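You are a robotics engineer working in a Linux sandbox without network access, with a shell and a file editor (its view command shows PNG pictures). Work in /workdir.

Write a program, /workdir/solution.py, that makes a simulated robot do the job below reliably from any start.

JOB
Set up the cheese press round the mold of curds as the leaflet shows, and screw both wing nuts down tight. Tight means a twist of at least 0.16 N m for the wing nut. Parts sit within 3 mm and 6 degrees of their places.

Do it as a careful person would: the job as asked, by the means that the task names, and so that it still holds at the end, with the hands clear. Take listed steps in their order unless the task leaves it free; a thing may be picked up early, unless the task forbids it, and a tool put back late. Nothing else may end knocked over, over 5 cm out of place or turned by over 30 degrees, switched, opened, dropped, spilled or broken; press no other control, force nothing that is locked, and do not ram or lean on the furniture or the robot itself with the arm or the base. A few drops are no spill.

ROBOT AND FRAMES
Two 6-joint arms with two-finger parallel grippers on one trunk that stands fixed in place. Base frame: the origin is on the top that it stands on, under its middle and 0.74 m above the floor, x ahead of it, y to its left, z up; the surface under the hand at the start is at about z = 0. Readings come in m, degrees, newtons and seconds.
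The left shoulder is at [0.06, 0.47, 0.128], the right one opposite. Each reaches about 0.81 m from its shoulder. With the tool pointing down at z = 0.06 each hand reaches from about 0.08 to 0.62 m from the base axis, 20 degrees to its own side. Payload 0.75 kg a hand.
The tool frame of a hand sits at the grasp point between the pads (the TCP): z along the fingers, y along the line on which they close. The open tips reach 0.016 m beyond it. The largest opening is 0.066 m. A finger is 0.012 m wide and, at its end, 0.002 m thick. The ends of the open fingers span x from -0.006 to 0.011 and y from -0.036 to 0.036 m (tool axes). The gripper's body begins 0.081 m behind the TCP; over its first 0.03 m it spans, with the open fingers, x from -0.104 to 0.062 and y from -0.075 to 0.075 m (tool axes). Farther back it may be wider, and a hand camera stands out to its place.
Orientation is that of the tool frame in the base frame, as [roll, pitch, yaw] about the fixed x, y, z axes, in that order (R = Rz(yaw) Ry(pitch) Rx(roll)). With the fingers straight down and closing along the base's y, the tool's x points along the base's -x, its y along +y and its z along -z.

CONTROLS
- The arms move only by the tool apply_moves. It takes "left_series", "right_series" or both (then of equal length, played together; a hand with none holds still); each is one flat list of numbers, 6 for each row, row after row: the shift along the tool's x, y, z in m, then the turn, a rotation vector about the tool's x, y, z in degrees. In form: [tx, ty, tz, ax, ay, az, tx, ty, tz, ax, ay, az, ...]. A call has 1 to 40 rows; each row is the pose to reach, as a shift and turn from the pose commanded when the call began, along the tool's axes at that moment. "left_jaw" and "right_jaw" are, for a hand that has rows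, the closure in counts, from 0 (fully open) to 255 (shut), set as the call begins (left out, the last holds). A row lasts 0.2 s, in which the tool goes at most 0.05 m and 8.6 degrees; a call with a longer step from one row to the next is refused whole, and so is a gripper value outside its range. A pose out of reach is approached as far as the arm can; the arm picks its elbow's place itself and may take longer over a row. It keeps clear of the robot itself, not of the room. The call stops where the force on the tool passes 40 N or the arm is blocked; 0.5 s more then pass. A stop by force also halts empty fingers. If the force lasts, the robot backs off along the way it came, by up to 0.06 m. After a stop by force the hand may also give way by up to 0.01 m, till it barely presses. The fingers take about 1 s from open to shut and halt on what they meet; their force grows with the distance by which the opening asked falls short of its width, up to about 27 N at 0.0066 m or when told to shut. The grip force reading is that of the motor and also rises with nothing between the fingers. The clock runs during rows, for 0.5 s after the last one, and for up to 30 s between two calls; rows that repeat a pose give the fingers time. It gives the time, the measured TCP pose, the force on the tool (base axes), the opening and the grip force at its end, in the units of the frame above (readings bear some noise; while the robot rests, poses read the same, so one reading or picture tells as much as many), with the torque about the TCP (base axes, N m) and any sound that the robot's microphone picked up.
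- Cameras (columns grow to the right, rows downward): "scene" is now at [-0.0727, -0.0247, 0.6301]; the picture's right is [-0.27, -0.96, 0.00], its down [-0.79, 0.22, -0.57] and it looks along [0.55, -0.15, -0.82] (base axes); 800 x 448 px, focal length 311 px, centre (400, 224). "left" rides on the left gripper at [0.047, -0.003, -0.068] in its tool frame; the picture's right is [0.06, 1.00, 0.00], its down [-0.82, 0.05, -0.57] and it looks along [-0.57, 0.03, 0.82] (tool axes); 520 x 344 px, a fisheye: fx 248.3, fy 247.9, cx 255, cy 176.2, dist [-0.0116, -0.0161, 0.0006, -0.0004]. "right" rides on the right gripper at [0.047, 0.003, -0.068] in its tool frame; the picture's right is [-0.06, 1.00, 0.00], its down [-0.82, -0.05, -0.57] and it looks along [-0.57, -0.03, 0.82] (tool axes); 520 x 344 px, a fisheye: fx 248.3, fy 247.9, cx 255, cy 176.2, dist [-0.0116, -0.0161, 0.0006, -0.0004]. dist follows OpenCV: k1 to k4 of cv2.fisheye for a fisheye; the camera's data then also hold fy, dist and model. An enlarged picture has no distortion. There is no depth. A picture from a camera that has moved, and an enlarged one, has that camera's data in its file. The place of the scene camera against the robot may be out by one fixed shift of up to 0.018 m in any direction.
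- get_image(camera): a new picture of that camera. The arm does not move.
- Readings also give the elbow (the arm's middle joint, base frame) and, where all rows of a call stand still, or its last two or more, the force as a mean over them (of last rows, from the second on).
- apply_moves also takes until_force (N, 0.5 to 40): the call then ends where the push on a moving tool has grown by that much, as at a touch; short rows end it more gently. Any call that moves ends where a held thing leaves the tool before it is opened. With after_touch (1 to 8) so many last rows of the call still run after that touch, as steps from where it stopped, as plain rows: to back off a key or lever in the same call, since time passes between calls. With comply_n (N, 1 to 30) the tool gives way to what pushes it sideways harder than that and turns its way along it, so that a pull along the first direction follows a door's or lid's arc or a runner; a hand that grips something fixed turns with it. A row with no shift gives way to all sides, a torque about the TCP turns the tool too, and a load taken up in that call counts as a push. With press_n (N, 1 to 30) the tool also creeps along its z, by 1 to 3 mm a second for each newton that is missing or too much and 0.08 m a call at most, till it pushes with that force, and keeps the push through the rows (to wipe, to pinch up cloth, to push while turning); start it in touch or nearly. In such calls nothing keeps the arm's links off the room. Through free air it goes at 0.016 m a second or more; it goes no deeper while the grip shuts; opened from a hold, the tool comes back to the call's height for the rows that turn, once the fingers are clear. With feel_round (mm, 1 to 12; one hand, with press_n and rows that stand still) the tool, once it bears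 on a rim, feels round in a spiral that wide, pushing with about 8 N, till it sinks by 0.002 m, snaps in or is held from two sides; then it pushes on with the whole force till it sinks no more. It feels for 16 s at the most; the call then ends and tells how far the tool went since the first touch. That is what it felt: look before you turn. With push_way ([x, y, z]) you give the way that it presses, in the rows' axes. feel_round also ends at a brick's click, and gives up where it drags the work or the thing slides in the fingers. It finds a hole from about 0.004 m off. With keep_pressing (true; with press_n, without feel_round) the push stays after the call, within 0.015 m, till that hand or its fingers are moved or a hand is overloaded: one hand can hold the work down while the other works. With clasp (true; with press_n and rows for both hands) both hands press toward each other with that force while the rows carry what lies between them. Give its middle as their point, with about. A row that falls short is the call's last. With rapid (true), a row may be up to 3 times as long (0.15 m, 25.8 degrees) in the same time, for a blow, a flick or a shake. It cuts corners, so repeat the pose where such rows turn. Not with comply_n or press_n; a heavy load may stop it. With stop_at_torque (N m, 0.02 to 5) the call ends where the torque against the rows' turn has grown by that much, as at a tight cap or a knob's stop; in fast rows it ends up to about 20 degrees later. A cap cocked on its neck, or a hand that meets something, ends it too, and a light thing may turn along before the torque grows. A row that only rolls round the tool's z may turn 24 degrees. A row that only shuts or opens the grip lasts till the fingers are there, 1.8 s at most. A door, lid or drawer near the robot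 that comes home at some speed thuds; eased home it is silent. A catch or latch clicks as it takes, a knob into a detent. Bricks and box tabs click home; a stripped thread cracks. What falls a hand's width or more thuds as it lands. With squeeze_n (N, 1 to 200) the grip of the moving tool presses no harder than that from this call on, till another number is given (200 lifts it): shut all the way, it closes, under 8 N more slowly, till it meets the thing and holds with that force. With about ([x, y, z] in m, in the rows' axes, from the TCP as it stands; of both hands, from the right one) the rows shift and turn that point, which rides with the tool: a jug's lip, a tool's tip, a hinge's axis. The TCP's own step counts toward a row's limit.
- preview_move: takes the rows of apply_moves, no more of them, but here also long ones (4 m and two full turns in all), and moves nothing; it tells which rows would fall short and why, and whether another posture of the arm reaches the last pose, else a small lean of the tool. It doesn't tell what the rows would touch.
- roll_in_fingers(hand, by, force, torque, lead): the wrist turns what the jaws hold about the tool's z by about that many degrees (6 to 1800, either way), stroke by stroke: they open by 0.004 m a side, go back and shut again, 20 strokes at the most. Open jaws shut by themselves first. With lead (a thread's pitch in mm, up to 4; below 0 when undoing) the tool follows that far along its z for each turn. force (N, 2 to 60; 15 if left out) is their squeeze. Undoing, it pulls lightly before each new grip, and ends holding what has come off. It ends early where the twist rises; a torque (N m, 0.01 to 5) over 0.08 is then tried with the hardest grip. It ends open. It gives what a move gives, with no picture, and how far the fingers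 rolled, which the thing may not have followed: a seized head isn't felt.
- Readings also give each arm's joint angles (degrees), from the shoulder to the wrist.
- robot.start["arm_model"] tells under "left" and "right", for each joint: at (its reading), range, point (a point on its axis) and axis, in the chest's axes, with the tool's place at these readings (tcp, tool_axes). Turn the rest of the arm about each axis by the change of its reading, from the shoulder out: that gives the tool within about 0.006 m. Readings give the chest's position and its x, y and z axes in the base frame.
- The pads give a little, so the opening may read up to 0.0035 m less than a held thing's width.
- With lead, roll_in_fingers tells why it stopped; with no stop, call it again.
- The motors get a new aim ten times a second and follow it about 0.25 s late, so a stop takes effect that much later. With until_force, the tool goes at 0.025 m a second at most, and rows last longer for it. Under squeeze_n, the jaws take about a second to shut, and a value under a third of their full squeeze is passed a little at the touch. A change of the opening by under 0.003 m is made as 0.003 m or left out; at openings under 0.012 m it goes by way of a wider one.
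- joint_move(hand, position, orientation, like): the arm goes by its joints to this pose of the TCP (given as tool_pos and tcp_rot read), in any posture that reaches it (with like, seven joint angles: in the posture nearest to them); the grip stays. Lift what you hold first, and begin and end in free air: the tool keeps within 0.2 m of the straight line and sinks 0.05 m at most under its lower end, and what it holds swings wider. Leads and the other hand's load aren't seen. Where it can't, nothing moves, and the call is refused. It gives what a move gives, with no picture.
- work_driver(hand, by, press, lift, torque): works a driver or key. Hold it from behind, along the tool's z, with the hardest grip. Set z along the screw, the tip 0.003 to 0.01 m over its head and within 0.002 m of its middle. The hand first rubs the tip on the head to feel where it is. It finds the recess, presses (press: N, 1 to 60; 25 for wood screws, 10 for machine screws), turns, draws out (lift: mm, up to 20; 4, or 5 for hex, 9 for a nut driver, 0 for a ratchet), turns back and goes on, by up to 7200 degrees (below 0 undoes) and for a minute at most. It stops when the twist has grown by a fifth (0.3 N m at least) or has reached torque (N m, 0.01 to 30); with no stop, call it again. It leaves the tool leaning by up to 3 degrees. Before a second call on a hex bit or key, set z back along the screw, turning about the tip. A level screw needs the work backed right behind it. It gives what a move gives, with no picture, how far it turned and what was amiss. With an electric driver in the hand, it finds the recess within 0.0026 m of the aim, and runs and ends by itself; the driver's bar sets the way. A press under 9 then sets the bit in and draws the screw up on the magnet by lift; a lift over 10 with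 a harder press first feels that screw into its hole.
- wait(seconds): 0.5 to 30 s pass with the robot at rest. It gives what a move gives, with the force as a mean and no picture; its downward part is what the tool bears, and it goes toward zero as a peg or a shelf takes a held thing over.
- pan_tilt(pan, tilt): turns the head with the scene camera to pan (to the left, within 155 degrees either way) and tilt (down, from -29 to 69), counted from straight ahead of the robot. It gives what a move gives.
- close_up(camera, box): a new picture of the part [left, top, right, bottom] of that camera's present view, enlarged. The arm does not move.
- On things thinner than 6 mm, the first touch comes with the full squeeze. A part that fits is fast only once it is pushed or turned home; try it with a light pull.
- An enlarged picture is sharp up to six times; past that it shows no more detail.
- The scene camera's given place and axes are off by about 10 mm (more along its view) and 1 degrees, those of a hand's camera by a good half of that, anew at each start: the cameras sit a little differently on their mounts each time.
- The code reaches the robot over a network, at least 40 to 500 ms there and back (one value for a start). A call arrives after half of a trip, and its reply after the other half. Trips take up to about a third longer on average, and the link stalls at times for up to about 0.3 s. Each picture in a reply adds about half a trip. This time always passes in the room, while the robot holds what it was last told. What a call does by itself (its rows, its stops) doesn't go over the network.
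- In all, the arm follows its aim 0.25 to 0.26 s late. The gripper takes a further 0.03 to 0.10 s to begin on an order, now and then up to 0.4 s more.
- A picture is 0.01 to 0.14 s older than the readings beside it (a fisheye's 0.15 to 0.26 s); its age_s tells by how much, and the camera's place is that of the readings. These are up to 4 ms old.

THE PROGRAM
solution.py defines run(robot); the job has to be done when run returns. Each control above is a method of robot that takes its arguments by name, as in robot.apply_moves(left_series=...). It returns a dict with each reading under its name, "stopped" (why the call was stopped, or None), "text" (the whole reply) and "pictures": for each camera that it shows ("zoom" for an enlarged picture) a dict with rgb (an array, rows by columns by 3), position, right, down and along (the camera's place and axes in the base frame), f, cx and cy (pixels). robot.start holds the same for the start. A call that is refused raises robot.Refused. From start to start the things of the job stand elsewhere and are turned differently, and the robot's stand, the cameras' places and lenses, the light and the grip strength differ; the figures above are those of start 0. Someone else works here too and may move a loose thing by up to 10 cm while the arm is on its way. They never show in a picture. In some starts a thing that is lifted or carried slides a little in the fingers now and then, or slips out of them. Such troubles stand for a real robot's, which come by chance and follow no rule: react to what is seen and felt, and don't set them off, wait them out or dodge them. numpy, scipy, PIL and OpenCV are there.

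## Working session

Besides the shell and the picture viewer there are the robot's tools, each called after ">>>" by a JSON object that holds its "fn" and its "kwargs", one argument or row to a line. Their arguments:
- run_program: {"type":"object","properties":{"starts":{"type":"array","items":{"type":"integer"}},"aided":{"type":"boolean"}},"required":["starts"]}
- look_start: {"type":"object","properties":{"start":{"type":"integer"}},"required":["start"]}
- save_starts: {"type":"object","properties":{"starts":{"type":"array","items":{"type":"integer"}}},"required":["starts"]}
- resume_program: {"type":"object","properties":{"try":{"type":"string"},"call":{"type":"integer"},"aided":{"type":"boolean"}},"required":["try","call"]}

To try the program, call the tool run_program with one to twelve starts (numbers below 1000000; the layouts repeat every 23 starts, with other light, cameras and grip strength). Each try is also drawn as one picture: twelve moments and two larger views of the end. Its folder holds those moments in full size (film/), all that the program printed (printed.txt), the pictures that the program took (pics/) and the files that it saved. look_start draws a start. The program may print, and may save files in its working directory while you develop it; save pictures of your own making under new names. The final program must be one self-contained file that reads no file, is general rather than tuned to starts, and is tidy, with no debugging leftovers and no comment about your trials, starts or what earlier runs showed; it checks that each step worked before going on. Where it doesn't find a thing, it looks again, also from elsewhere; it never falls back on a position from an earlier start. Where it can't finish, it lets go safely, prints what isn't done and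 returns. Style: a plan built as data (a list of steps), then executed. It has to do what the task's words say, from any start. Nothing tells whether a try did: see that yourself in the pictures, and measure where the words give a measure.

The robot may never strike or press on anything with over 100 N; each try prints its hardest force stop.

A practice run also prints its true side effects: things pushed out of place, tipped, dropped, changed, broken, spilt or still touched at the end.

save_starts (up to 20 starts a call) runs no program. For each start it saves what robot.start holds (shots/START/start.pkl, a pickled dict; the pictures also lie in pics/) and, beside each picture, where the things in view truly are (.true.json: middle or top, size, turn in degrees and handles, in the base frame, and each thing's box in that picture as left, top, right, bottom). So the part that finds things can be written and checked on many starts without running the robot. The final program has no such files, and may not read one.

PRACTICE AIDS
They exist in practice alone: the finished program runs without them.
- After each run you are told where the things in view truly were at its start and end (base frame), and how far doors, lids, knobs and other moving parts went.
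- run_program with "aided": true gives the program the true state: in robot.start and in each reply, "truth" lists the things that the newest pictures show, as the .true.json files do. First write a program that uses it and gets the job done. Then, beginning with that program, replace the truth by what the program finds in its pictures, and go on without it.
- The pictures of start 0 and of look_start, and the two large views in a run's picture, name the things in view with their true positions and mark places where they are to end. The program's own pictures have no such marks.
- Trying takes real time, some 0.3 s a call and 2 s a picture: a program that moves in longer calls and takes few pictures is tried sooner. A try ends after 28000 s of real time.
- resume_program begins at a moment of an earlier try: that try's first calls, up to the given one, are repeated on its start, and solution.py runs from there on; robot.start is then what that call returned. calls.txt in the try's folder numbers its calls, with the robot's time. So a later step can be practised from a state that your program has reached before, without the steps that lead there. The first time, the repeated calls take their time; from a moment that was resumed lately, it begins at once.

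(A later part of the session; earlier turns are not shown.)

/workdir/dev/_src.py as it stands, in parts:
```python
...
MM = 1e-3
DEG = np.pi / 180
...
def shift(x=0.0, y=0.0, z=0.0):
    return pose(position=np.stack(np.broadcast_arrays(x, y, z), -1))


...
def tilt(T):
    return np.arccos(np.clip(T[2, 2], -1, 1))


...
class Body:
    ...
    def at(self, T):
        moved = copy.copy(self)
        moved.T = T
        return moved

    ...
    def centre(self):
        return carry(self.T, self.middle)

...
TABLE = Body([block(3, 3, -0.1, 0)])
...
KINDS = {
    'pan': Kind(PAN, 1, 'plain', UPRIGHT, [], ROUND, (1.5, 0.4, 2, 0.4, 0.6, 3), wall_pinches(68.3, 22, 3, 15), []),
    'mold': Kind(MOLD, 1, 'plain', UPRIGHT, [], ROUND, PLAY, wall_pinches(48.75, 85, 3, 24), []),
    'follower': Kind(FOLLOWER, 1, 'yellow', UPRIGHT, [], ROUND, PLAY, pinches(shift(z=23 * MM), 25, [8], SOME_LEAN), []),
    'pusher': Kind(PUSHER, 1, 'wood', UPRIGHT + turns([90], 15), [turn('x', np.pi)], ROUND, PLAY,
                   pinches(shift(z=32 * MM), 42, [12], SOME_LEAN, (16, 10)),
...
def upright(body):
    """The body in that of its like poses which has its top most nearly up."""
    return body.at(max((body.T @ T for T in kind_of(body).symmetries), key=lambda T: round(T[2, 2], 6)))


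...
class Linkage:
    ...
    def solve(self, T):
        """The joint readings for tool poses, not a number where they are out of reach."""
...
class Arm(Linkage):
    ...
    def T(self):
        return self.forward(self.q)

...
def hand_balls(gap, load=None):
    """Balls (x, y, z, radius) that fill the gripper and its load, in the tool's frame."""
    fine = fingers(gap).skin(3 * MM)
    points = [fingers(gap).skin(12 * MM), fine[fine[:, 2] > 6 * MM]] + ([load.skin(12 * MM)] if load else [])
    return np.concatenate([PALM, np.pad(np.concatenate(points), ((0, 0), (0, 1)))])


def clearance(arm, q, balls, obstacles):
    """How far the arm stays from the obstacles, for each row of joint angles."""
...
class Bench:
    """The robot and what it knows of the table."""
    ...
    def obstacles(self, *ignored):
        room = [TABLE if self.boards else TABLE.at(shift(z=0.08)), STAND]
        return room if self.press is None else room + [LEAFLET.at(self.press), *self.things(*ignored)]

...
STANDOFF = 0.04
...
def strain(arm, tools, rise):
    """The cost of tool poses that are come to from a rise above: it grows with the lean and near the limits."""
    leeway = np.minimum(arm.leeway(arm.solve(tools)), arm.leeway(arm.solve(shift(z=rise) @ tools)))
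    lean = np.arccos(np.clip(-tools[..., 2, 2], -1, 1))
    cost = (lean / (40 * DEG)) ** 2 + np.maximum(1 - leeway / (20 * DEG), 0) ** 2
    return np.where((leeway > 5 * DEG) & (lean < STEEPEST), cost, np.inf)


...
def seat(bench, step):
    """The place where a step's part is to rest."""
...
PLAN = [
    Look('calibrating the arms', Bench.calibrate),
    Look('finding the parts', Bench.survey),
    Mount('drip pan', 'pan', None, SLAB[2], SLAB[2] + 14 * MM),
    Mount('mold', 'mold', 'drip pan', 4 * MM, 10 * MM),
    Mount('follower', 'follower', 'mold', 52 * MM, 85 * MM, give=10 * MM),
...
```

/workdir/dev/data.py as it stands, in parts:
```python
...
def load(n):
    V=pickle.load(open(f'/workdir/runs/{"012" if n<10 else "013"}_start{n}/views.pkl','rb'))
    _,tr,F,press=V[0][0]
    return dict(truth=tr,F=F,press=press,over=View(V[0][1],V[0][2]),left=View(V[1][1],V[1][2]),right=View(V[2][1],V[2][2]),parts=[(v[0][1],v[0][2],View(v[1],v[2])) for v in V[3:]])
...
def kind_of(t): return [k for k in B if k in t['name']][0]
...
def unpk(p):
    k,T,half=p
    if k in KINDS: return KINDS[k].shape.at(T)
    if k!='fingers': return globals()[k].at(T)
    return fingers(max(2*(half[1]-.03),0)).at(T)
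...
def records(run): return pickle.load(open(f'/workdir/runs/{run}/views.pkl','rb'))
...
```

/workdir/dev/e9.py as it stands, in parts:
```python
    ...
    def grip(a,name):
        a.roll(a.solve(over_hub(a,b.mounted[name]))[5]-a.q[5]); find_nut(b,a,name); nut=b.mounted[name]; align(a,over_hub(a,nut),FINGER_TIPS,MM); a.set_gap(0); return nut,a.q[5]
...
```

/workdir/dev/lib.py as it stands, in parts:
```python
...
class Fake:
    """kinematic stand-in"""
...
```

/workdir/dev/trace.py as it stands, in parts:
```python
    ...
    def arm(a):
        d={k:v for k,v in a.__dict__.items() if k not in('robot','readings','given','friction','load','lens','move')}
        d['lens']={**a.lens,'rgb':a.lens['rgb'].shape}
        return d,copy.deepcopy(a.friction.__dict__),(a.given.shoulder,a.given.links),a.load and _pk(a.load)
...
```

View /tmp/m.jpg

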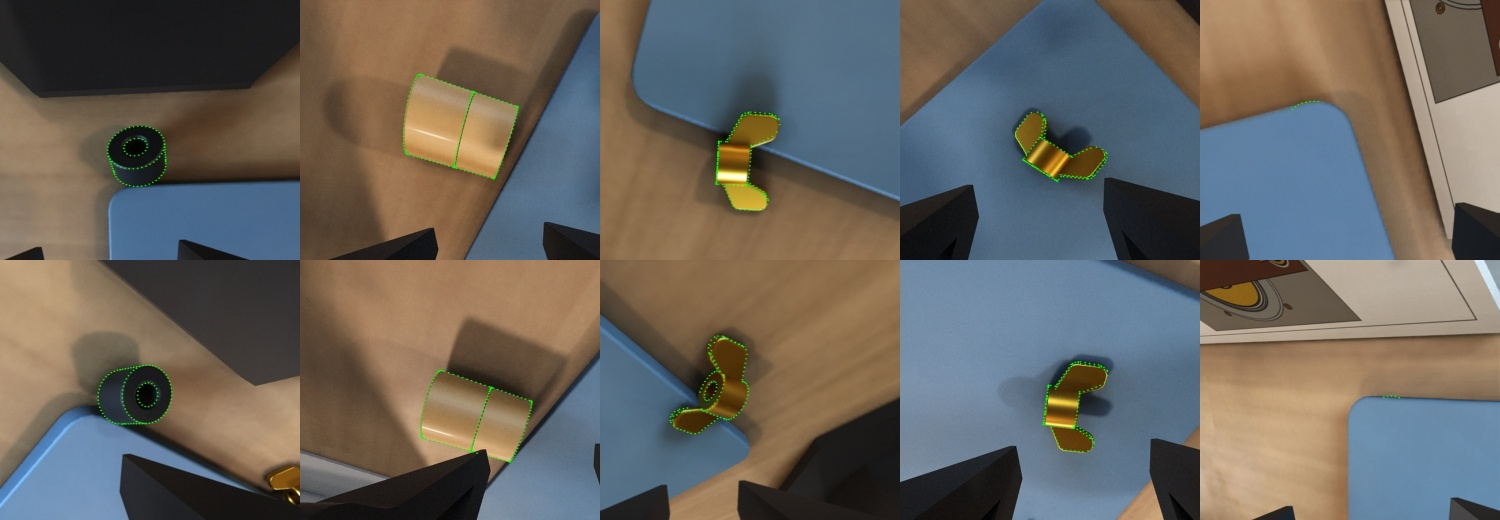

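```bash
cd /workdir; cut -c1-150 runs/025_start19/printed.txt | grep -v "^Setback\|no move\|calib" | sed -n '2,92p' | grep -v "held \(pan\|mold\|foll\)"
```

```text
[59] found 2 views 12 s {'pan': [[194, 288, 21]], 'mold': [[454, 389, 52]], 'follower': [[322, -195, 25]], 'pusher': [[262, -428, 21]], 'bar': [[437, 
[59] STEP drip pan t 121.7
[63]  seen pan 0.81 [193.45 287.72  21.38] tilt 0.2 roll -0 err [ 0.34 -0.37  0.38]
[63]  move left cost 0.87 width 3 open 17 gripcost 0.0 lean 0 0 to [300.02  47.16  33.  ] 0 0.9 s
[84]   lowered [299.5  47.4  50.6] -> [300.3  46.4  33.1] left 0.1 [0.4, -1.2, 6.6] err [ 0.35  0.13 -0.  ]
[91]  seen pan 0.77 [300.34  46.27  44.05] tilt 0.1 roll -0 err [0.33 0.11 0.05]
[91] STEP mold t 193.2
[96]  seen mold 0.77 [453.87 388.52  52.29] tilt 0.2 roll -0 err [-0.12 -0.32 -0.71]
[96]  move left cost 0.16 width 3 open 17 gripcost 0.0 lean 0 0 to [300.32  46.39  37.  ] 0 0.1 s
[116]   lowered [300.7  45.8  47.5] -> [300.   46.1  36.9] left -0.1 [0.5, -0.7, 0.5] err [-0.05 -0.21 -0.61]
[123]  seen mold 0.80 [300.38  45.87  79.35] tilt 0.4 roll 0 err [ 0.37 -0.29 -0.65]
[123] STEP follower t 248.2
[129]  seen follower 0.85 [ 320.34 -194.39   26.34] tilt 0.5 roll -0 err [-0.57  0.65  0.34]
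[129]  move right cost 0.57 width 25 open 39 gripcost 0.0 lean 15 15 to [300.12  45.86  89.  ] 0 0.1 s
[158]   lowered [300.5  46.2 125.4] -> [301.3  46.9  88. ] left 9.0 [0.4, 1.8, 8.1] err [ 0.21  0.66 -0.47]
[165]  seen follower 0.75 [300.57  46.6  104.13] tilt 1.1 roll -1 err [-0.44  0.46 -0.87]
[165] STEP pusher t 324.1
[169]  seen pusher 0.85 [ 261.53 -428.33   19.81] tilt 89.5 roll -14 err [-0.36  0.2  -1.19]
[169]  move right cost 3.34 width 42 open 58 gripcost 0.0 lean 45 45 to [140.22 -80.22   0.  ] 0 0.3 s
[177]   held pusher 0.89 [ 0.4  0.3 -0.3 -0.7 -0.9  0. ] gap 40.5 err [-1.06  0.58 -1.11]
[181]   held pusher 0.73 [ 0.6 -0.2 -0.2 -0.6 -1.7  0.9] gap 40.5 err [-0.09  0.17  0.19]
[186]   lowered [140.  -79.7   4.7] -> [140.5 -78.7   4.1] left 4.1 [1.5, -4.0, 12.4] err [-1.45  0.98  2.87]
[188]   held pusher 0.71 [ 2.8  0.3  1.8  0.6  0.2 -1.3] gap 40.2 err [-0.29  0.52  0.07]
[191]   lowered [139.7 -80.    3.6] -> [139.3 -78.6   0.5] left 0.5 [1.0, -3.1, 8.2] err [-0.75  1.    0.2 ]
[198]  seen pusher 0.79 [139.92 -78.89  24.22] tilt 0.6 roll 1 err [ 0.    0.57 -0.78]
[198]  move left cost 0.32 width 42 open 58 gripcost 0.0 lean 1 0 to [300.8   46.83  97.64] 0 0.1 s
[211]   held pusher 0.81 [-0.   1.1  0.2 -0.1  0.3  0.3] gap 40.2 err [ 0.88  0.86 -1.93]
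[214]   held pusher 0.83 [ 0.1  0.1 -0.1 -0.2  0.2  0. ] gap 40.2 err [-0.05 -0.21 -1.03]
[228]   lowered [300.2  46.3 123.5] -> [301.6  45.8  97.8] left 0.2 [1.7, -2.5, 12.5] err [ 0.7   0.05 -1.43]
[235]  seen pusher 0.92 [302.01  45.26 123.1 ] tilt 0.3 roll -0 err [ 0.01  0.12 -0.9 ]
[235] STEP cross bar t 453.0
[240]  seen bar 0.88 [ 436.46 -256.53   19.06] tilt 0.1 roll -0 err [-0.92  0.51 -0.94]
[240]  move right cost 1.95 width 36 open 52 gripcost 0.2 lean 20 20 to [300.02  47.16 147.64] 0 0.2 s
[248]   held bar 0.97 [-0.1 -0.2  0.1  0.3 -0.   0.1] gap 35.4 err [-0.24  0.34 -1.25]
[251]   held bar 0.93 [-3.2  0.   1.6  0.6  0.6  0.3] gap 35.4 err [ 0.4  -2.17 -0.7 ]
[260]   lowered [300.3  47.2 194. ] -> [301.1  48.9 189.6] left 42.0 [0.4, -1.7, 14.5] err [-0.03 -1.5  -1.37]
[262]   held bar 0.96 [ 0.1  0.  -0.2 -0.1 -0.6  0.1] gap 35.4 err [-0.15 -2.52 -0.98]
[268]   align 6 calls [0.8 1.  0.8 0.1 0.1 0.1]
[273]   lowered [300.7  48.4 195.8] -> [300.9  46.6 189. ] left 41.4 [1.4, -1.8, 13.5] err [-0.26 -1.71 -1.  ]
[275]   held bar 0.96 [ 0.  -0.  -0.   0.  -0.3 -0.1] gap 35.4 err [-0.11 -1.92 -1.22]
[281]   lowered [299.5  47.1 195. ] -> [300.1  48.1 189.4] left 41.8 [4.6, 8.4, 6.5] err [-0.11 -2.25 -1.57]
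[283]   held bar 0.95 [ 0.1  0.  -0.1 -0.  -0.7  0. ] gap 35.4 err [ 0.42 -2.41 -1.38]
[303]   lowered [299.9  45.3 195.1] -> [300.5  46.3 148. ] left 0.4 [-2.1, -4.7, 10.1] err [ 0.4  -1.97 -0.95]
[310]  seen bar 0.82 [300.51  48.41 158.68] tilt 0.5 roll 0 err [ 0.49  0.25 -0.32]
[310] STEP right collar t 558.1
[314]  seen collar 0.91 [ 185.51 -285.63   16.3 ] tilt 0.3 roll 0 err [-0.61  0.24 -0.7 ]
[314]  move right cost 1.64 width 22 open 36 gripcost 0.4 lean 0 0 to [299.15 -52.84 167.64] 0 2.2 s
[322]   held collar 0.81 [-1.8  1.1  1.6 -0.8  3.2  0.2] gap 21.0 err [-1.05  0.48 -2.56]
[326]   held collar 0.80 [-0.1  0.1  0.   0.3  0.1 -0. ] gap 21.0 err [-0.67  0.39 -2.04]
[338]   lowered [299.8 -52.7 194.6] -> [298.7 -52.3 165.5] left -2.1 [5.6, 8.3, 2.8] err [-1.48  0.55 -2.49]
[345]  seen collar 0.80 [299.36 -53.09 175.52] tilt 3.8 roll -1 err [ 0.21 -0.25 -0.48]
[345] STEP left collar t 618.9
[349]  seen collar 0.84 [ 175.35 -369.61   16.16] tilt 0.8 roll -0 err [-1.04  0.17 -0.84]
[349]  move right cost 1.35 width 22 open 36 gripcost 0.4 lean 14 15 to [140.  -40.   -0.3] 0 0.7 s
[357]   held collar 0.87 [ 0.4  0.   0.5  0.  -0.2  0.1] gap 20.7 err [-1.03  0.1  -1.11]
[362]   held collar 0.86 [ 0.  -0.  -0.  -0.  -0.1 -0. ] gap 20.7 err [-0.1   0.22 -0.25]
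[365]   lowered [140.4 -40.2   2.8] -> [140.4 -40.7  -0.5] left -0.2 [0.8, 1.9, 5.5] err [ 0.13 -0.25 -0.47]
[372]  seen collar 0.87 [140.29 -40.98   6.19] tilt 1.4 roll 1 err [ 0.04  0.48 -0.81]
[372]  move left cost 1.49 width 22 open 36 gripcost 0.4 lean 1 0 to [300.89 147.15 167.64] 0 1.8 s
[384]   held collar 0.78 [-1.4 -0.4  0.8 -0.2  2.1 -0. ] gap 21.0 err [ 0.84 -0.15 -1.42]
[387]   held collar 0.80 [ 0.1 -0.   0.   0.  -0.1  0. ] gap 21.0 err [ 0.73 -0.31 -1.59]
[398]   lowered [300.9 147.3 195.5] -> [301.3 147.2 167.8] left 0.2 [4.7, -5.4, 2.8] err [ 0.38  0.03 -2.18]
[405]  seen collar 0.89 [300.77 147.46 175.68] tilt 0.7 roll 0 err [-0.11  0.31 -0.32]
[405] STEP right wing nut t 731.8
[410]  seen nut 0.75 [ 223.84 -206.41   18.39] tilt 90.1 roll 19 err [-0.97 -0.21 -0.61]
[410]  move right cost 0.62 width 13 open 23 gripcost 0.2 lean 9 10 to [149.96 -74.25   9.  ] 90 0.5 s
[418]   held nut 0.79 [ 0.8  1.2  0.5 -0.7  3.8 -0.2] gap 12.6 err [-0.98 -0.94 -1.48]
[420]   held nut 0.82 [ 0.3 -0.1  2.6 -0.8 -5.7 -1.8] gap 12.6 err [ 0.42 -0.5  -3.72]
[423]   lowered [149.7 -74.1  12.2] -> [150.9 -73.9   9.1] left 0.1 [0.5, 0.9, 1.8] err [ 0.01 -0.15 -3.88]
[430]  seen nut 0.76 [141.58 -80.99   8.63] tilt 90.1 roll -19 err [-0.32  0.48 -0.37]
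[430]  move right cost 3.68 width 41 open 55 gripcost 0.3 lean 45 45 to [ 380.  -300.     9.8] 0 0.5 s
[440] SETBACK the fingers missed the part ['main', 'persist', 'mount', 'take']
[445] found 2 views 2 s {'nut': [[156, -69, 11], [224, -401, 19]]}
[449]  seen nut 0.78 [155.84 -68.95  11.67] tilt 0.6 roll 0 err [-0.17 -0.35  0.67]
[449]  move right cost 0.46 width 18 open 32 gripcost 0.0 lean 1 0 to [299.15 -52.84 191.  ] 0 0.0 s
[457]   held nut 0.80 [-0.7  0.7  2.1 -0.1 -1.1  0.1] gap 16.8 err [ 0.12  1.03 -1.83]
[460]   held nut 0.76 [-0.5 -0.2 -0.  -1.1  2.  -0.4] gap 16.8 err [-0.43  0.36 -1.23]
[466]   lowered [299.1 -52.7 194.2] -> [299.2 -52.9 188.4] left 2.4 [-2.7, -4.6, 9.7] err [-0.02 -0.22 -2.14]
[472]   thread False dz 7.3 [-1.3 -3.9 -2.5] gap 15.6 err [0.19 0.47 2.15]
[474]   held nut 0.60 [-1.1  0.1  4.3 -1.   1.8  1.7] gap 15.6 err [-0.79  1.79 -2.62]
[482]   lowered [299.2 -52.6 196.2] -> [298.5 -51.5 187.9] left 1.9 [-1.4, -1.3, 8.5] err [-0.73  1.17 -2.61]
[485]   thread True dz -1.5 [ -3.5  -5.2 -16. ] gap 15.6 err [ 0.69 -1.09 -3.28]
[492]  seen nut 0.78 [298.83 -52.68 200.6 ] tilt 0.4 roll 0 err [-0.32  0.16 -0.4 ]
[492] STEP left wing nut t 903.5
[496]  seen nut 0.79 [ 229.16 -410.02    8.42] tilt 89.5 roll 19 err [-0.88  0.23 -0.58]
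```

```bash
cd /workdir; cat > dev/off.py <<'E'
from data import *
def restore(run,name,n=None):
    S=pickle.loads(pickle.load(open(f'/workdir/runs/{run}/states.pkl','rb'))[name]); f=Fake(n or int(run.split('start')[1])%23%20)
    b=Bench(f); b.__dict__.update(S['rest']); b.failed_grips=[]
    b.boards=[unpk(p) for p in S['boards']]; b.loose={k:[KINDS[k].shape.at(T) for T in v] for k,v in S['loose'].items()}; b.mounted={k:unpk(p) for k,p in S['mounted'].items()}
    for a,(d,fr,g,l) in zip(b.arms,S['arms']): a.__dict__.update({k:v for k,v in d.items() if k!='lens'})
    return b
def case(run,name,call):
    b=restore(run,name); r=[r for r in records(run) if r['tag']=='seen' and r['call']==call][0]; k=r['body'][0]
    body=upright(KINDS[k].shape.at(r['result'])); b.loose[k]=[body]+[x for x in b.loose[k] if np.linalg.norm(x.centre-body.centre)>.03 and x.centre[0]<.5]
    return b,body,seat(b,[s for s in PLAN if s.name==name][0])
ln=lambda T:round(np.arccos(-T[2,2])/DEG)
def show(m,place): return f"{m.arm.side[0].upper()} lean {ln(m.body.T@m.grip.T)}/{ln(m.goal@m.grip.T)} w{m.grip.width/MM:.0f} open {m.grip.opening/MM:.0f} gc {m.grip.cost:.1f} cost {m.cost:.1f} "+('PLACE' if m.place is place else f'@{(m.goal[:2,3]/MM).round()} tilt {tilt(m.goal)/DEG:.0f}')
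E
cat > dev/t25.py <<'E'
from off import *
for run,name,call in (('025_start0','left collar',348),('025_start16','pusher',180),('025_start19','left wing nut',496)):
    b,body,place=case(run,name,call); k=kind_of(body); arm=b.arms[1]; out=[]
    floors=[TABLE,*b.boards[:2]]; obs=[t for t in b.obstacles(body) if t not in floors]
    for g in k.turning:
        tools=body.T@np.array(k.symmetries)@g.T; s=strain(arm,tools,STANDOFF); ok=np.isfinite(s)
        if not ok.any(): continue
        tools=tools[ok]; balls=hand_balls(g.opening); balls[:,3]+=4*MM*(balls[:,3]>0)
        q=arm.solve(shift(z=np.array([0,.1,.3,.6,1])*STANDOFF)[:,None]@tools)
        be=clearance(arm,q[0],balls,floors); bs=np.array([clearance(arm,q,balls,[o]).min(0) for o in obs])
        for i in range(len(tools)): out.append((min(be[i],bs[:,i].min())/MM,be[i]/MM,bs[:,i].min()/MM,bs[:,i].argmin(),ln(tools[i]),g.width/MM,g.opening/MM,g.cost,s[ok][i]))
    out.sort(reverse=True); print(run,len(out)); print(np.array(out[:6]).round(1))
E
python3 dev/t25.py
```

```text
Traceback (most recent call last):
  File "/workdir/dev/t25.py", line 3, in <module>
    b,body,place=case(run,name,call); k=kind_of(body); arm=b.arms[1]; out=[]
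                                        ~~~~~~~^^^^^^
  File "/workdir/dev/data.py", line 8, in kind_of
    def kind_of(t): return [k for k in B if k in t['name']][0]
                                                 ~^^^^^^^^
TypeError: 'Body' object is not subscriptable
```

```bash
cd /workdir; ls; wc -l src/*; cat src/a_math* src/b_view* src/c_shape* 
```

```text
dev
pics
runs
shots
solution.py
src
start0
   93 src/a_math.py
  101 src/b_view.py
  155 src/c_shape.py
   44 src/c_things.py
   78 src/c_zkinds.py
  178 src/d_arm.py
  127 src/e_motion.py
   74 src/f_fit.py
   87 src/f_search.py
  104 src/g_calibrate.py
  228 src/h_bench.py
  217 src/i_handle.py
  246 src/k_plan.py
 1732 total
"""Sets up the cheese press as its leaflet shows and screws both wing nuts tight.

The joint readings are some degrees off, so the arms and the cameras are first calibrated on the
press itself. Each part is then found in the pictures, stood upright if it lies, measured in the
fingers, lowered onto its place and checked there. Lengths are in metres, angles in radians, and a
pose is a 4 x 4 matrix in the base frame.
"""
import collections
import copy
import itertools

import cv2
import numpy as np
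from scipy.optimize import least_squares
from scipy.sparse.csgraph import dijkstra
from scipy.spatial import ConvexHull
from scipy.spatial.transform import Rotation

MM = 1e-3
DEG = np.pi / 180
UNITS = np.array([MM] * 3 + [DEG] * 3)
UP = np.array([0.0, 0.0, 1.0])


class Setback(Exception):
    """An attempt did not work; the step may be tried again."""


# ---------------------------------------------------------------- poses

def unit(v):
    v = np.asarray(v, float)
    return v / (np.linalg.norm(v, axis=-1, keepdims=True) + 1e-12)


def pose(rotation=np.eye(3), position=(0, 0, 0)):
    rotation, position = np.asarray(rotation, float), np.asarray(position, float)
    T = np.zeros(np.broadcast_shapes(rotation.shape[:-2], position.shape[:-1]) + (4, 4))
    T[..., :3, :3], T[..., :3, 3], T[..., 3, 3] = rotation, position, 1
    return T


def shift(x=0.0, y=0.0, z=0.0):
    return pose(position=np.stack(np.broadcast_arrays(x, y, z), -1))


def turn(axis, angle):
    """The pose turned about 'x', 'y' or 'z'; the angle may be an array."""
    i, j = {'x': (1, 2), 'y': (2, 0), 'z': (0, 1)}[axis]
    T = np.tile(np.eye(4), np.shape(angle) + (1, 1))
    T[..., i, i] = T[..., j, j] = np.cos(angle)
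    T[..., j, i], T[..., i, j] = np.sin(angle), -np.sin(angle)
    return T


def inverse(T):
    return np.linalg.inv(T)


def carry(T, points):
    """Points, given in the frame of a pose (or of each of several), in the frame around it."""
    return np.asarray(points) @ np.swapaxes(T[..., :3, :3], -1, -2) + (
        T[:3, 3] if T.ndim == 2 else T[..., None, :3, 3])


def nudged(T, step):
    """The pose shifted by step[:3] and turned about its own origin by step[3:]."""
    return pose(cv2.Rodrigues(np.array(step[3:], float))[0] @ T[:3, :3], T[:3, 3] + step[:3])


def difference(T, origin):
    """The step that nudges origin to T."""
    spin = Rotation.from_matrix(T[..., :3, :3] @ origin[:3, :3].T).as_rotvec()
    return np.concatenate([T[..., :3, 3] - origin[:3, 3], spin], -1)


def facing(position, z, x):
    """The pose whose z axis is z and whose x axis is as near to x as it can be."""
    z = unit(z)
    y = unit(np.cross(z, x))
    return pose(np.stack([np.cross(y, z), y, z], -1), position)


def heading(T):
    return np.arctan2(T[1, 0], T[0, 0])


def tilt(T):
    return np.arccos(np.clip(T[2, 2], -1, 1))


def wrapped(angle, period=2 * np.pi):
    return (angle + period / 2) % period - period / 2


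# ---------------------------------------------------------------- pictures

def sample(image, pixels):
    """The image's interpolated values at an array of (column, row) places."""
    flat = pixels.reshape(-1, 2).astype(np.float32)
    padded = np.concatenate([flat, np.zeros((1024 - len(flat) % 1024, 2), np.float32)])
    values = cv2.remap(image, padded.reshape(-1, 1024, 2), None, cv2.INTER_LINEAR,
                       borderMode=cv2.BORDER_REPLICATE)
    return values.reshape((-1,) + image.shape[2:])[:len(flat)].reshape(pixels.shape[:-1] + image.shape[2:])


def blurred(image, sigma):
    return cv2.GaussianBlur(image, (0, 0), sigma)


def peak(before, at, after):
    """Where the parabola through three neighbouring values has its top."""
    return np.clip(0.5 * (before - after) / np.minimum(before - 2 * at + after, -1e-9), -1, 1)


def camera_pose(picture):
    axes = np.array([picture['right'], picture['down'], picture['along']], float).T
    return pose(Rotation.from_matrix(axes).as_matrix(), picture['position'])


def framed(pixels, low, high, least):
    """A box round the pixels, of some least size, within the corners low and high."""
    pixels = np.clip(pixels, low, high)
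    half = np.maximum(np.ptp(pixels, axis=0), least) / 2
    middle = np.clip((pixels.min(0) + pixels.max(0)) / 2, low + half, high - half)
    return np.round([*(middle - half), *(middle + half)]).astype(int).tolist()


class View:
    """An undistorted picture with its camera's pose, the colour of white in it and the bodies that screen it."""

    def __init__(self, picture, T, white=None, screens=()):
        self.T, self.white, self.screens = T, white, screens
        self.f = float(picture['f'])
        self.centre = np.array([picture['cx'], picture['cy']], float) - 0.5
        self.rgb = blurred(np.asarray(picture['rgb'], np.float32), 0.7)
        self.size = np.array(self.rgb.shape[1::-1])

    @property
    def eye(self):
        return self.T[:3, 3]

    def project(self, points, T=None):
        T = self.T if T is None else T
        local = (points - T[:3, 3]) @ T[:3, :3]
        return local[..., :2] / np.maximum(local[..., 2:], 1e-3) * self.f + self.centre

    def rays(self, pixels, T=None):
        T = self.T if T is None else T
        flat = (pixels - self.centre) / self.f
        return np.concatenate([flat, np.ones_like(flat[..., :1])], -1) @ T[:3, :3].T

    def on_level(self, pixels, z, T=None):
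        """Where the pixels' rays meet the level z."""
        T = self.T if T is None else T
        rays = self.rays(pixels, T)
        return T[:3, 3] + rays * (z - T[2, 3]) / np.minimum(rays[..., 2:], -1e-3)

    def shows(self, points, border=2):
        pixels = self.project(points)
        return np.all((pixels > border) & (pixels < self.size - 1 - border), -1)

    def scale(self, point):
        """Pixels to the metre at a point."""
        return self.f / max((point - self.eye) @ self.T[:3, 2], 1e-3)

    def from_above(self, T, xs, ys):
        """The picture spread out on the x-y plane of a pose, x along its rows."""
        grid = np.stack(np.broadcast_arrays(xs[:, None], ys, 0.0), -1)
        points = carry(T, grid)
        return sample(self.rgb, self.project(points)) * self.shows(points)[..., None]

    def across(self, points, tangents):
        """The pixels of points on lines, and the lines' normals in the picture."""
        pixels = self.project(points)
        along = unit(self.project(points + 0.1 * MM * tangents) - pixels)
        return pixels, np.stack([along[..., 1], -along[..., 0]], -1)

    def edges(self, points, tangents, reach):
        """The best edge within reach (pixels) of each point: its pixel, its normal and its contrast."""
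        pixels, normals = self.across(points, tangents)
        steps = np.arange(-np.ceil(reach) - 1.5, np.ceil(reach) + 1.6, 0.5)
        sideways = normals[:, None, None, ::-1] * [1, -1] * np.arange(-2, 3)[:, None]
        strips = pixels[:, None, None] + normals[:, None, None] * steps[:, None, None] + sideways
        shades = sample(self.rgb, strips)
        slopes = (shades[:, 2:] - shades[:, :-2]) / (shades.mean((1, 2, 3), keepdims=True) + 30)
        steps = steps[1:-1]
        contrast = np.linalg.norm(slopes.mean(2), axis=-1) - 0.5 * np.linalg.norm(slopes.std(2), axis=-1)
        crest = np.zeros_like(contrast, bool)
        crest[:, 1:-1] = (contrast[:, 1:-1] >= contrast[:, :-2]) & (contrast[:, 1:-1] > contrast[:, 2:])
        merit = crest * np.sqrt(np.maximum(contrast, 0)) * np.exp(-0.7 * (steps / reach) ** 2)
        i, k = np.arange(len(points)), np.clip(merit.argmax(1), 1, len(steps) - 2)
        offsets = steps[k] + 0.5 * peak(contrast[i, k - 1], contrast[i, k], contrast[i, k + 1])
        return pixels + normals * offsets[:, None], normals, contrast[i, k] * crest[i, k]


# ---------------------------------------------------------------- shapes

def outside(a, b):
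    """The signed distance from a solid, given those from two square-meeting bounds of it."""
    return np.hypot(np.maximum(a, 0), np.maximum(b, 0)) + np.minimum(np.maximum(a, b), 0)


def line(a, b, spacing):
    """Points along a line, and their tangents."""
    a, b = np.asarray(a, float), np.asarray(b, float)
    count = max(1, int(np.linalg.norm(b - a) / spacing))
    return a + (b - a) * (np.arange(count)[:, None] + 0.5) / count, np.tile(unit(b - a), (count, 1))


def joined(pieces):
    return tuple(np.concatenate(column) for column in zip(*pieces))


class Tube:
    """An upright cylinder, with a bore if inner is not zero."""

    def __init__(self, inner, outer, bottom, top, at=(0, 0)):
        self.inner, self.outer, self.bottom, self.top = inner, outer, bottom, top
        self.at = np.array([*at, 0.0])

    def distance(self, points):
        radius = np.hypot(points[..., 0] - self.at[0], points[..., 1] - self.at[1])
        sideways = np.maximum(radius - self.outer, self.inner - radius if self.inner else -np.inf)
        return outside(sideways, np.maximum(self.bottom - points[..., 2], points[..., 2] - self.top))

    def circle(self, radius, z, spacing):
        angles = np.linspace(0, 2 * np.pi, max(12, int(2 * np.pi * radius / spacing)), endpoint=False)
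        spokes = np.stack([np.cos(angles), np.sin(angles), 0 * angles], -1)
        return self.at + radius * spokes + z * UP, np.cross(UP, spokes)

    def outline(self, eye, spacing):
        pieces = [self.circle(radius, z, spacing)
                  for radius in (self.inner, self.outer) if radius for z in (self.bottom, self.top)]
        toward = (eye - self.at) * [1, 1, 0]
        cosine = self.outer / max(np.linalg.norm(toward), 1e-9)
        for side in (-1, 1) if cosine < 1 else ():
            spoke = cosine * unit(toward) + side * np.sqrt(1 - cosine ** 2) * np.cross(UP, unit(toward))
            foot = self.at + self.outer * spoke
            pieces.append(line(foot + self.bottom * UP, foot + self.top * UP, spacing))
        return joined(pieces)

    def skin(self, spacing):
        levels = np.linspace(self.bottom, self.top, 2 + int((self.top - self.bottom) / spacing))
        return np.concatenate([self.circle(self.outer, z, spacing)[0] for z in levels])


class Hull:
    """The convex solid round some corners, grown by a radius that rounds its edges."""

    def __init__(self, corners, rounding=0.0):
        hull = ConvexHull(corners)
        self.rounding, self.planes = rounding, np.unique(hull.equations.round(7), axis=0)
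        self.edges = [(hull.points[np.delete(hull.simplices[i], k)], hull.equations[[i, j], :3])
                      for i, others in enumerate(hull.neighbors) for k, j in enumerate(others)
                      if i < j and hull.equations[i, :3] @ hull.equations[j, :3] < 0.98]

    def distance(self, points):
        heights = points @ self.planes[:, :3].T + self.planes[:, 3]
        if self.rounding:
            return np.linalg.norm(np.maximum(heights, 0), axis=-1) + np.minimum(heights.max(-1), 0) - self.rounding
        return heights.max(-1)

    def outline(self, eye, spacing):
        pieces = []
        for ends, normals in self.edges:
            fronts = normals @ (eye - ends[0]) > 0
            if fronts[0] != fronts[1] or (fronts[0] and not self.rounding):
                aside = unit(np.cross(ends[1] - ends[0], eye - ends[0]))
                pieces.append(line(*(ends + self.rounding * aside * np.sign(aside @ normals.sum(0))), spacing))
        return joined(pieces)

    def skin(self, spacing):
        grown = [ends + self.rounding * normals.sum(0) for ends, normals in self.edges]
        return np.concatenate([line(*ends, spacing)[0] for ends in grown] + [np.unique(np.vstack(grown), axis=0)])


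def corners(xs, ys, zs):
    return list(itertools.product(xs, ys, zs))


def block(length, width, bottom, top, rounding=0.0):
    xs, ys = np.outer([length / 2 - rounding, width / 2 - rounding], [-1, 1])
    return Hull(corners(xs, ys, (bottom + rounding, top - rounding)), rounding)


class Body:
    """Solids at a pose. Marks are solids that add edges but no bulk, such as holes."""

    def __init__(self, solids, marks=()):
        self.solids, self.marks, self.T = solids, marks, np.eye(4)
        self.rims = [solid.skin(0.01) for solid in solids]
        skin = np.concatenate(self.rims)
        self.middle, self.half = (skin.max(0) + skin.min(0)) / 2, np.ptp(skin, axis=0) / 2

    def at(self, T):
        moved = copy.copy(self)
        moved.T = T
        return moved

    @property
    def centre(self):
        return carry(self.T, self.middle)

    @property
    def leads(self):
        """The points that have to hit their marks when the body is put in its place."""
        return carry(self.T, [mark.at for mark in self.marks] or [np.zeros(3)])

    def distance(self, points, exact_within=0.05):
        local = (points - self.T[:3, 3]) @ self.T[:3, :3]
        distance = (np.abs(local - self.middle) - self.half).max(-1)
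        near = distance < exact_within
        if near.any():
            distance[near] = np.min([solid.distance(local[near]) for solid in self.solids], 0)
        return distance

    def skin(self, spacing):
        return carry(self.T, np.concatenate([solid.skin(spacing) for solid in self.solids]))

    def outline(self, eye, spacing, others=()):
        """Points and tangents of the edges that can be seen from the eye."""
        local_eye = carry(inverse(self.T), eye)
        points, tangents = joined([s.outline(local_eye, spacing) for s in (*self.solids, *self.marks)])
        points, tangents = carry(self.T, points), tangents @ self.T[:3, :3].T
        seen = ~hidden(points, eye, [self], -0.15 * MM)
        seen[seen] = ~hidden(points[seen], eye, others, 0.0)
        return points[seen], tangents[seen]


def hidden(points, eye, bodies, margin):
    """Which of the points have one of the bodies between themselves and the eye."""
    rays, length = unit(eye - points), np.linalg.norm(eye - points, axis=-1)
    gone, blocked = np.full(len(points), 0.4 * MM), np.zeros(len(points), bool)
    active = np.arange(len(points) if len(bodies) else 0)
    for step in range(40):
        if not len(active):
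            break
        ahead = points[active] + rays[active] * gone[active, None]
        room = np.min([body.distance(ahead, 5 * MM) for body in bodies], 0)
        blocked[active] = room < margin
        gone[active] += np.maximum(room, 0.6 * MM + 0.03 * MM * step)
        active = active[~blocked[active] & (gone[active] < length[active])]
    return blocked


def surroundings(body, margin):
    """The corners of a box round a body."""
    return carry(body.T, body.middle + np.array(corners(*[(-1, 1)] * 3)) * (body.half + margin))
```

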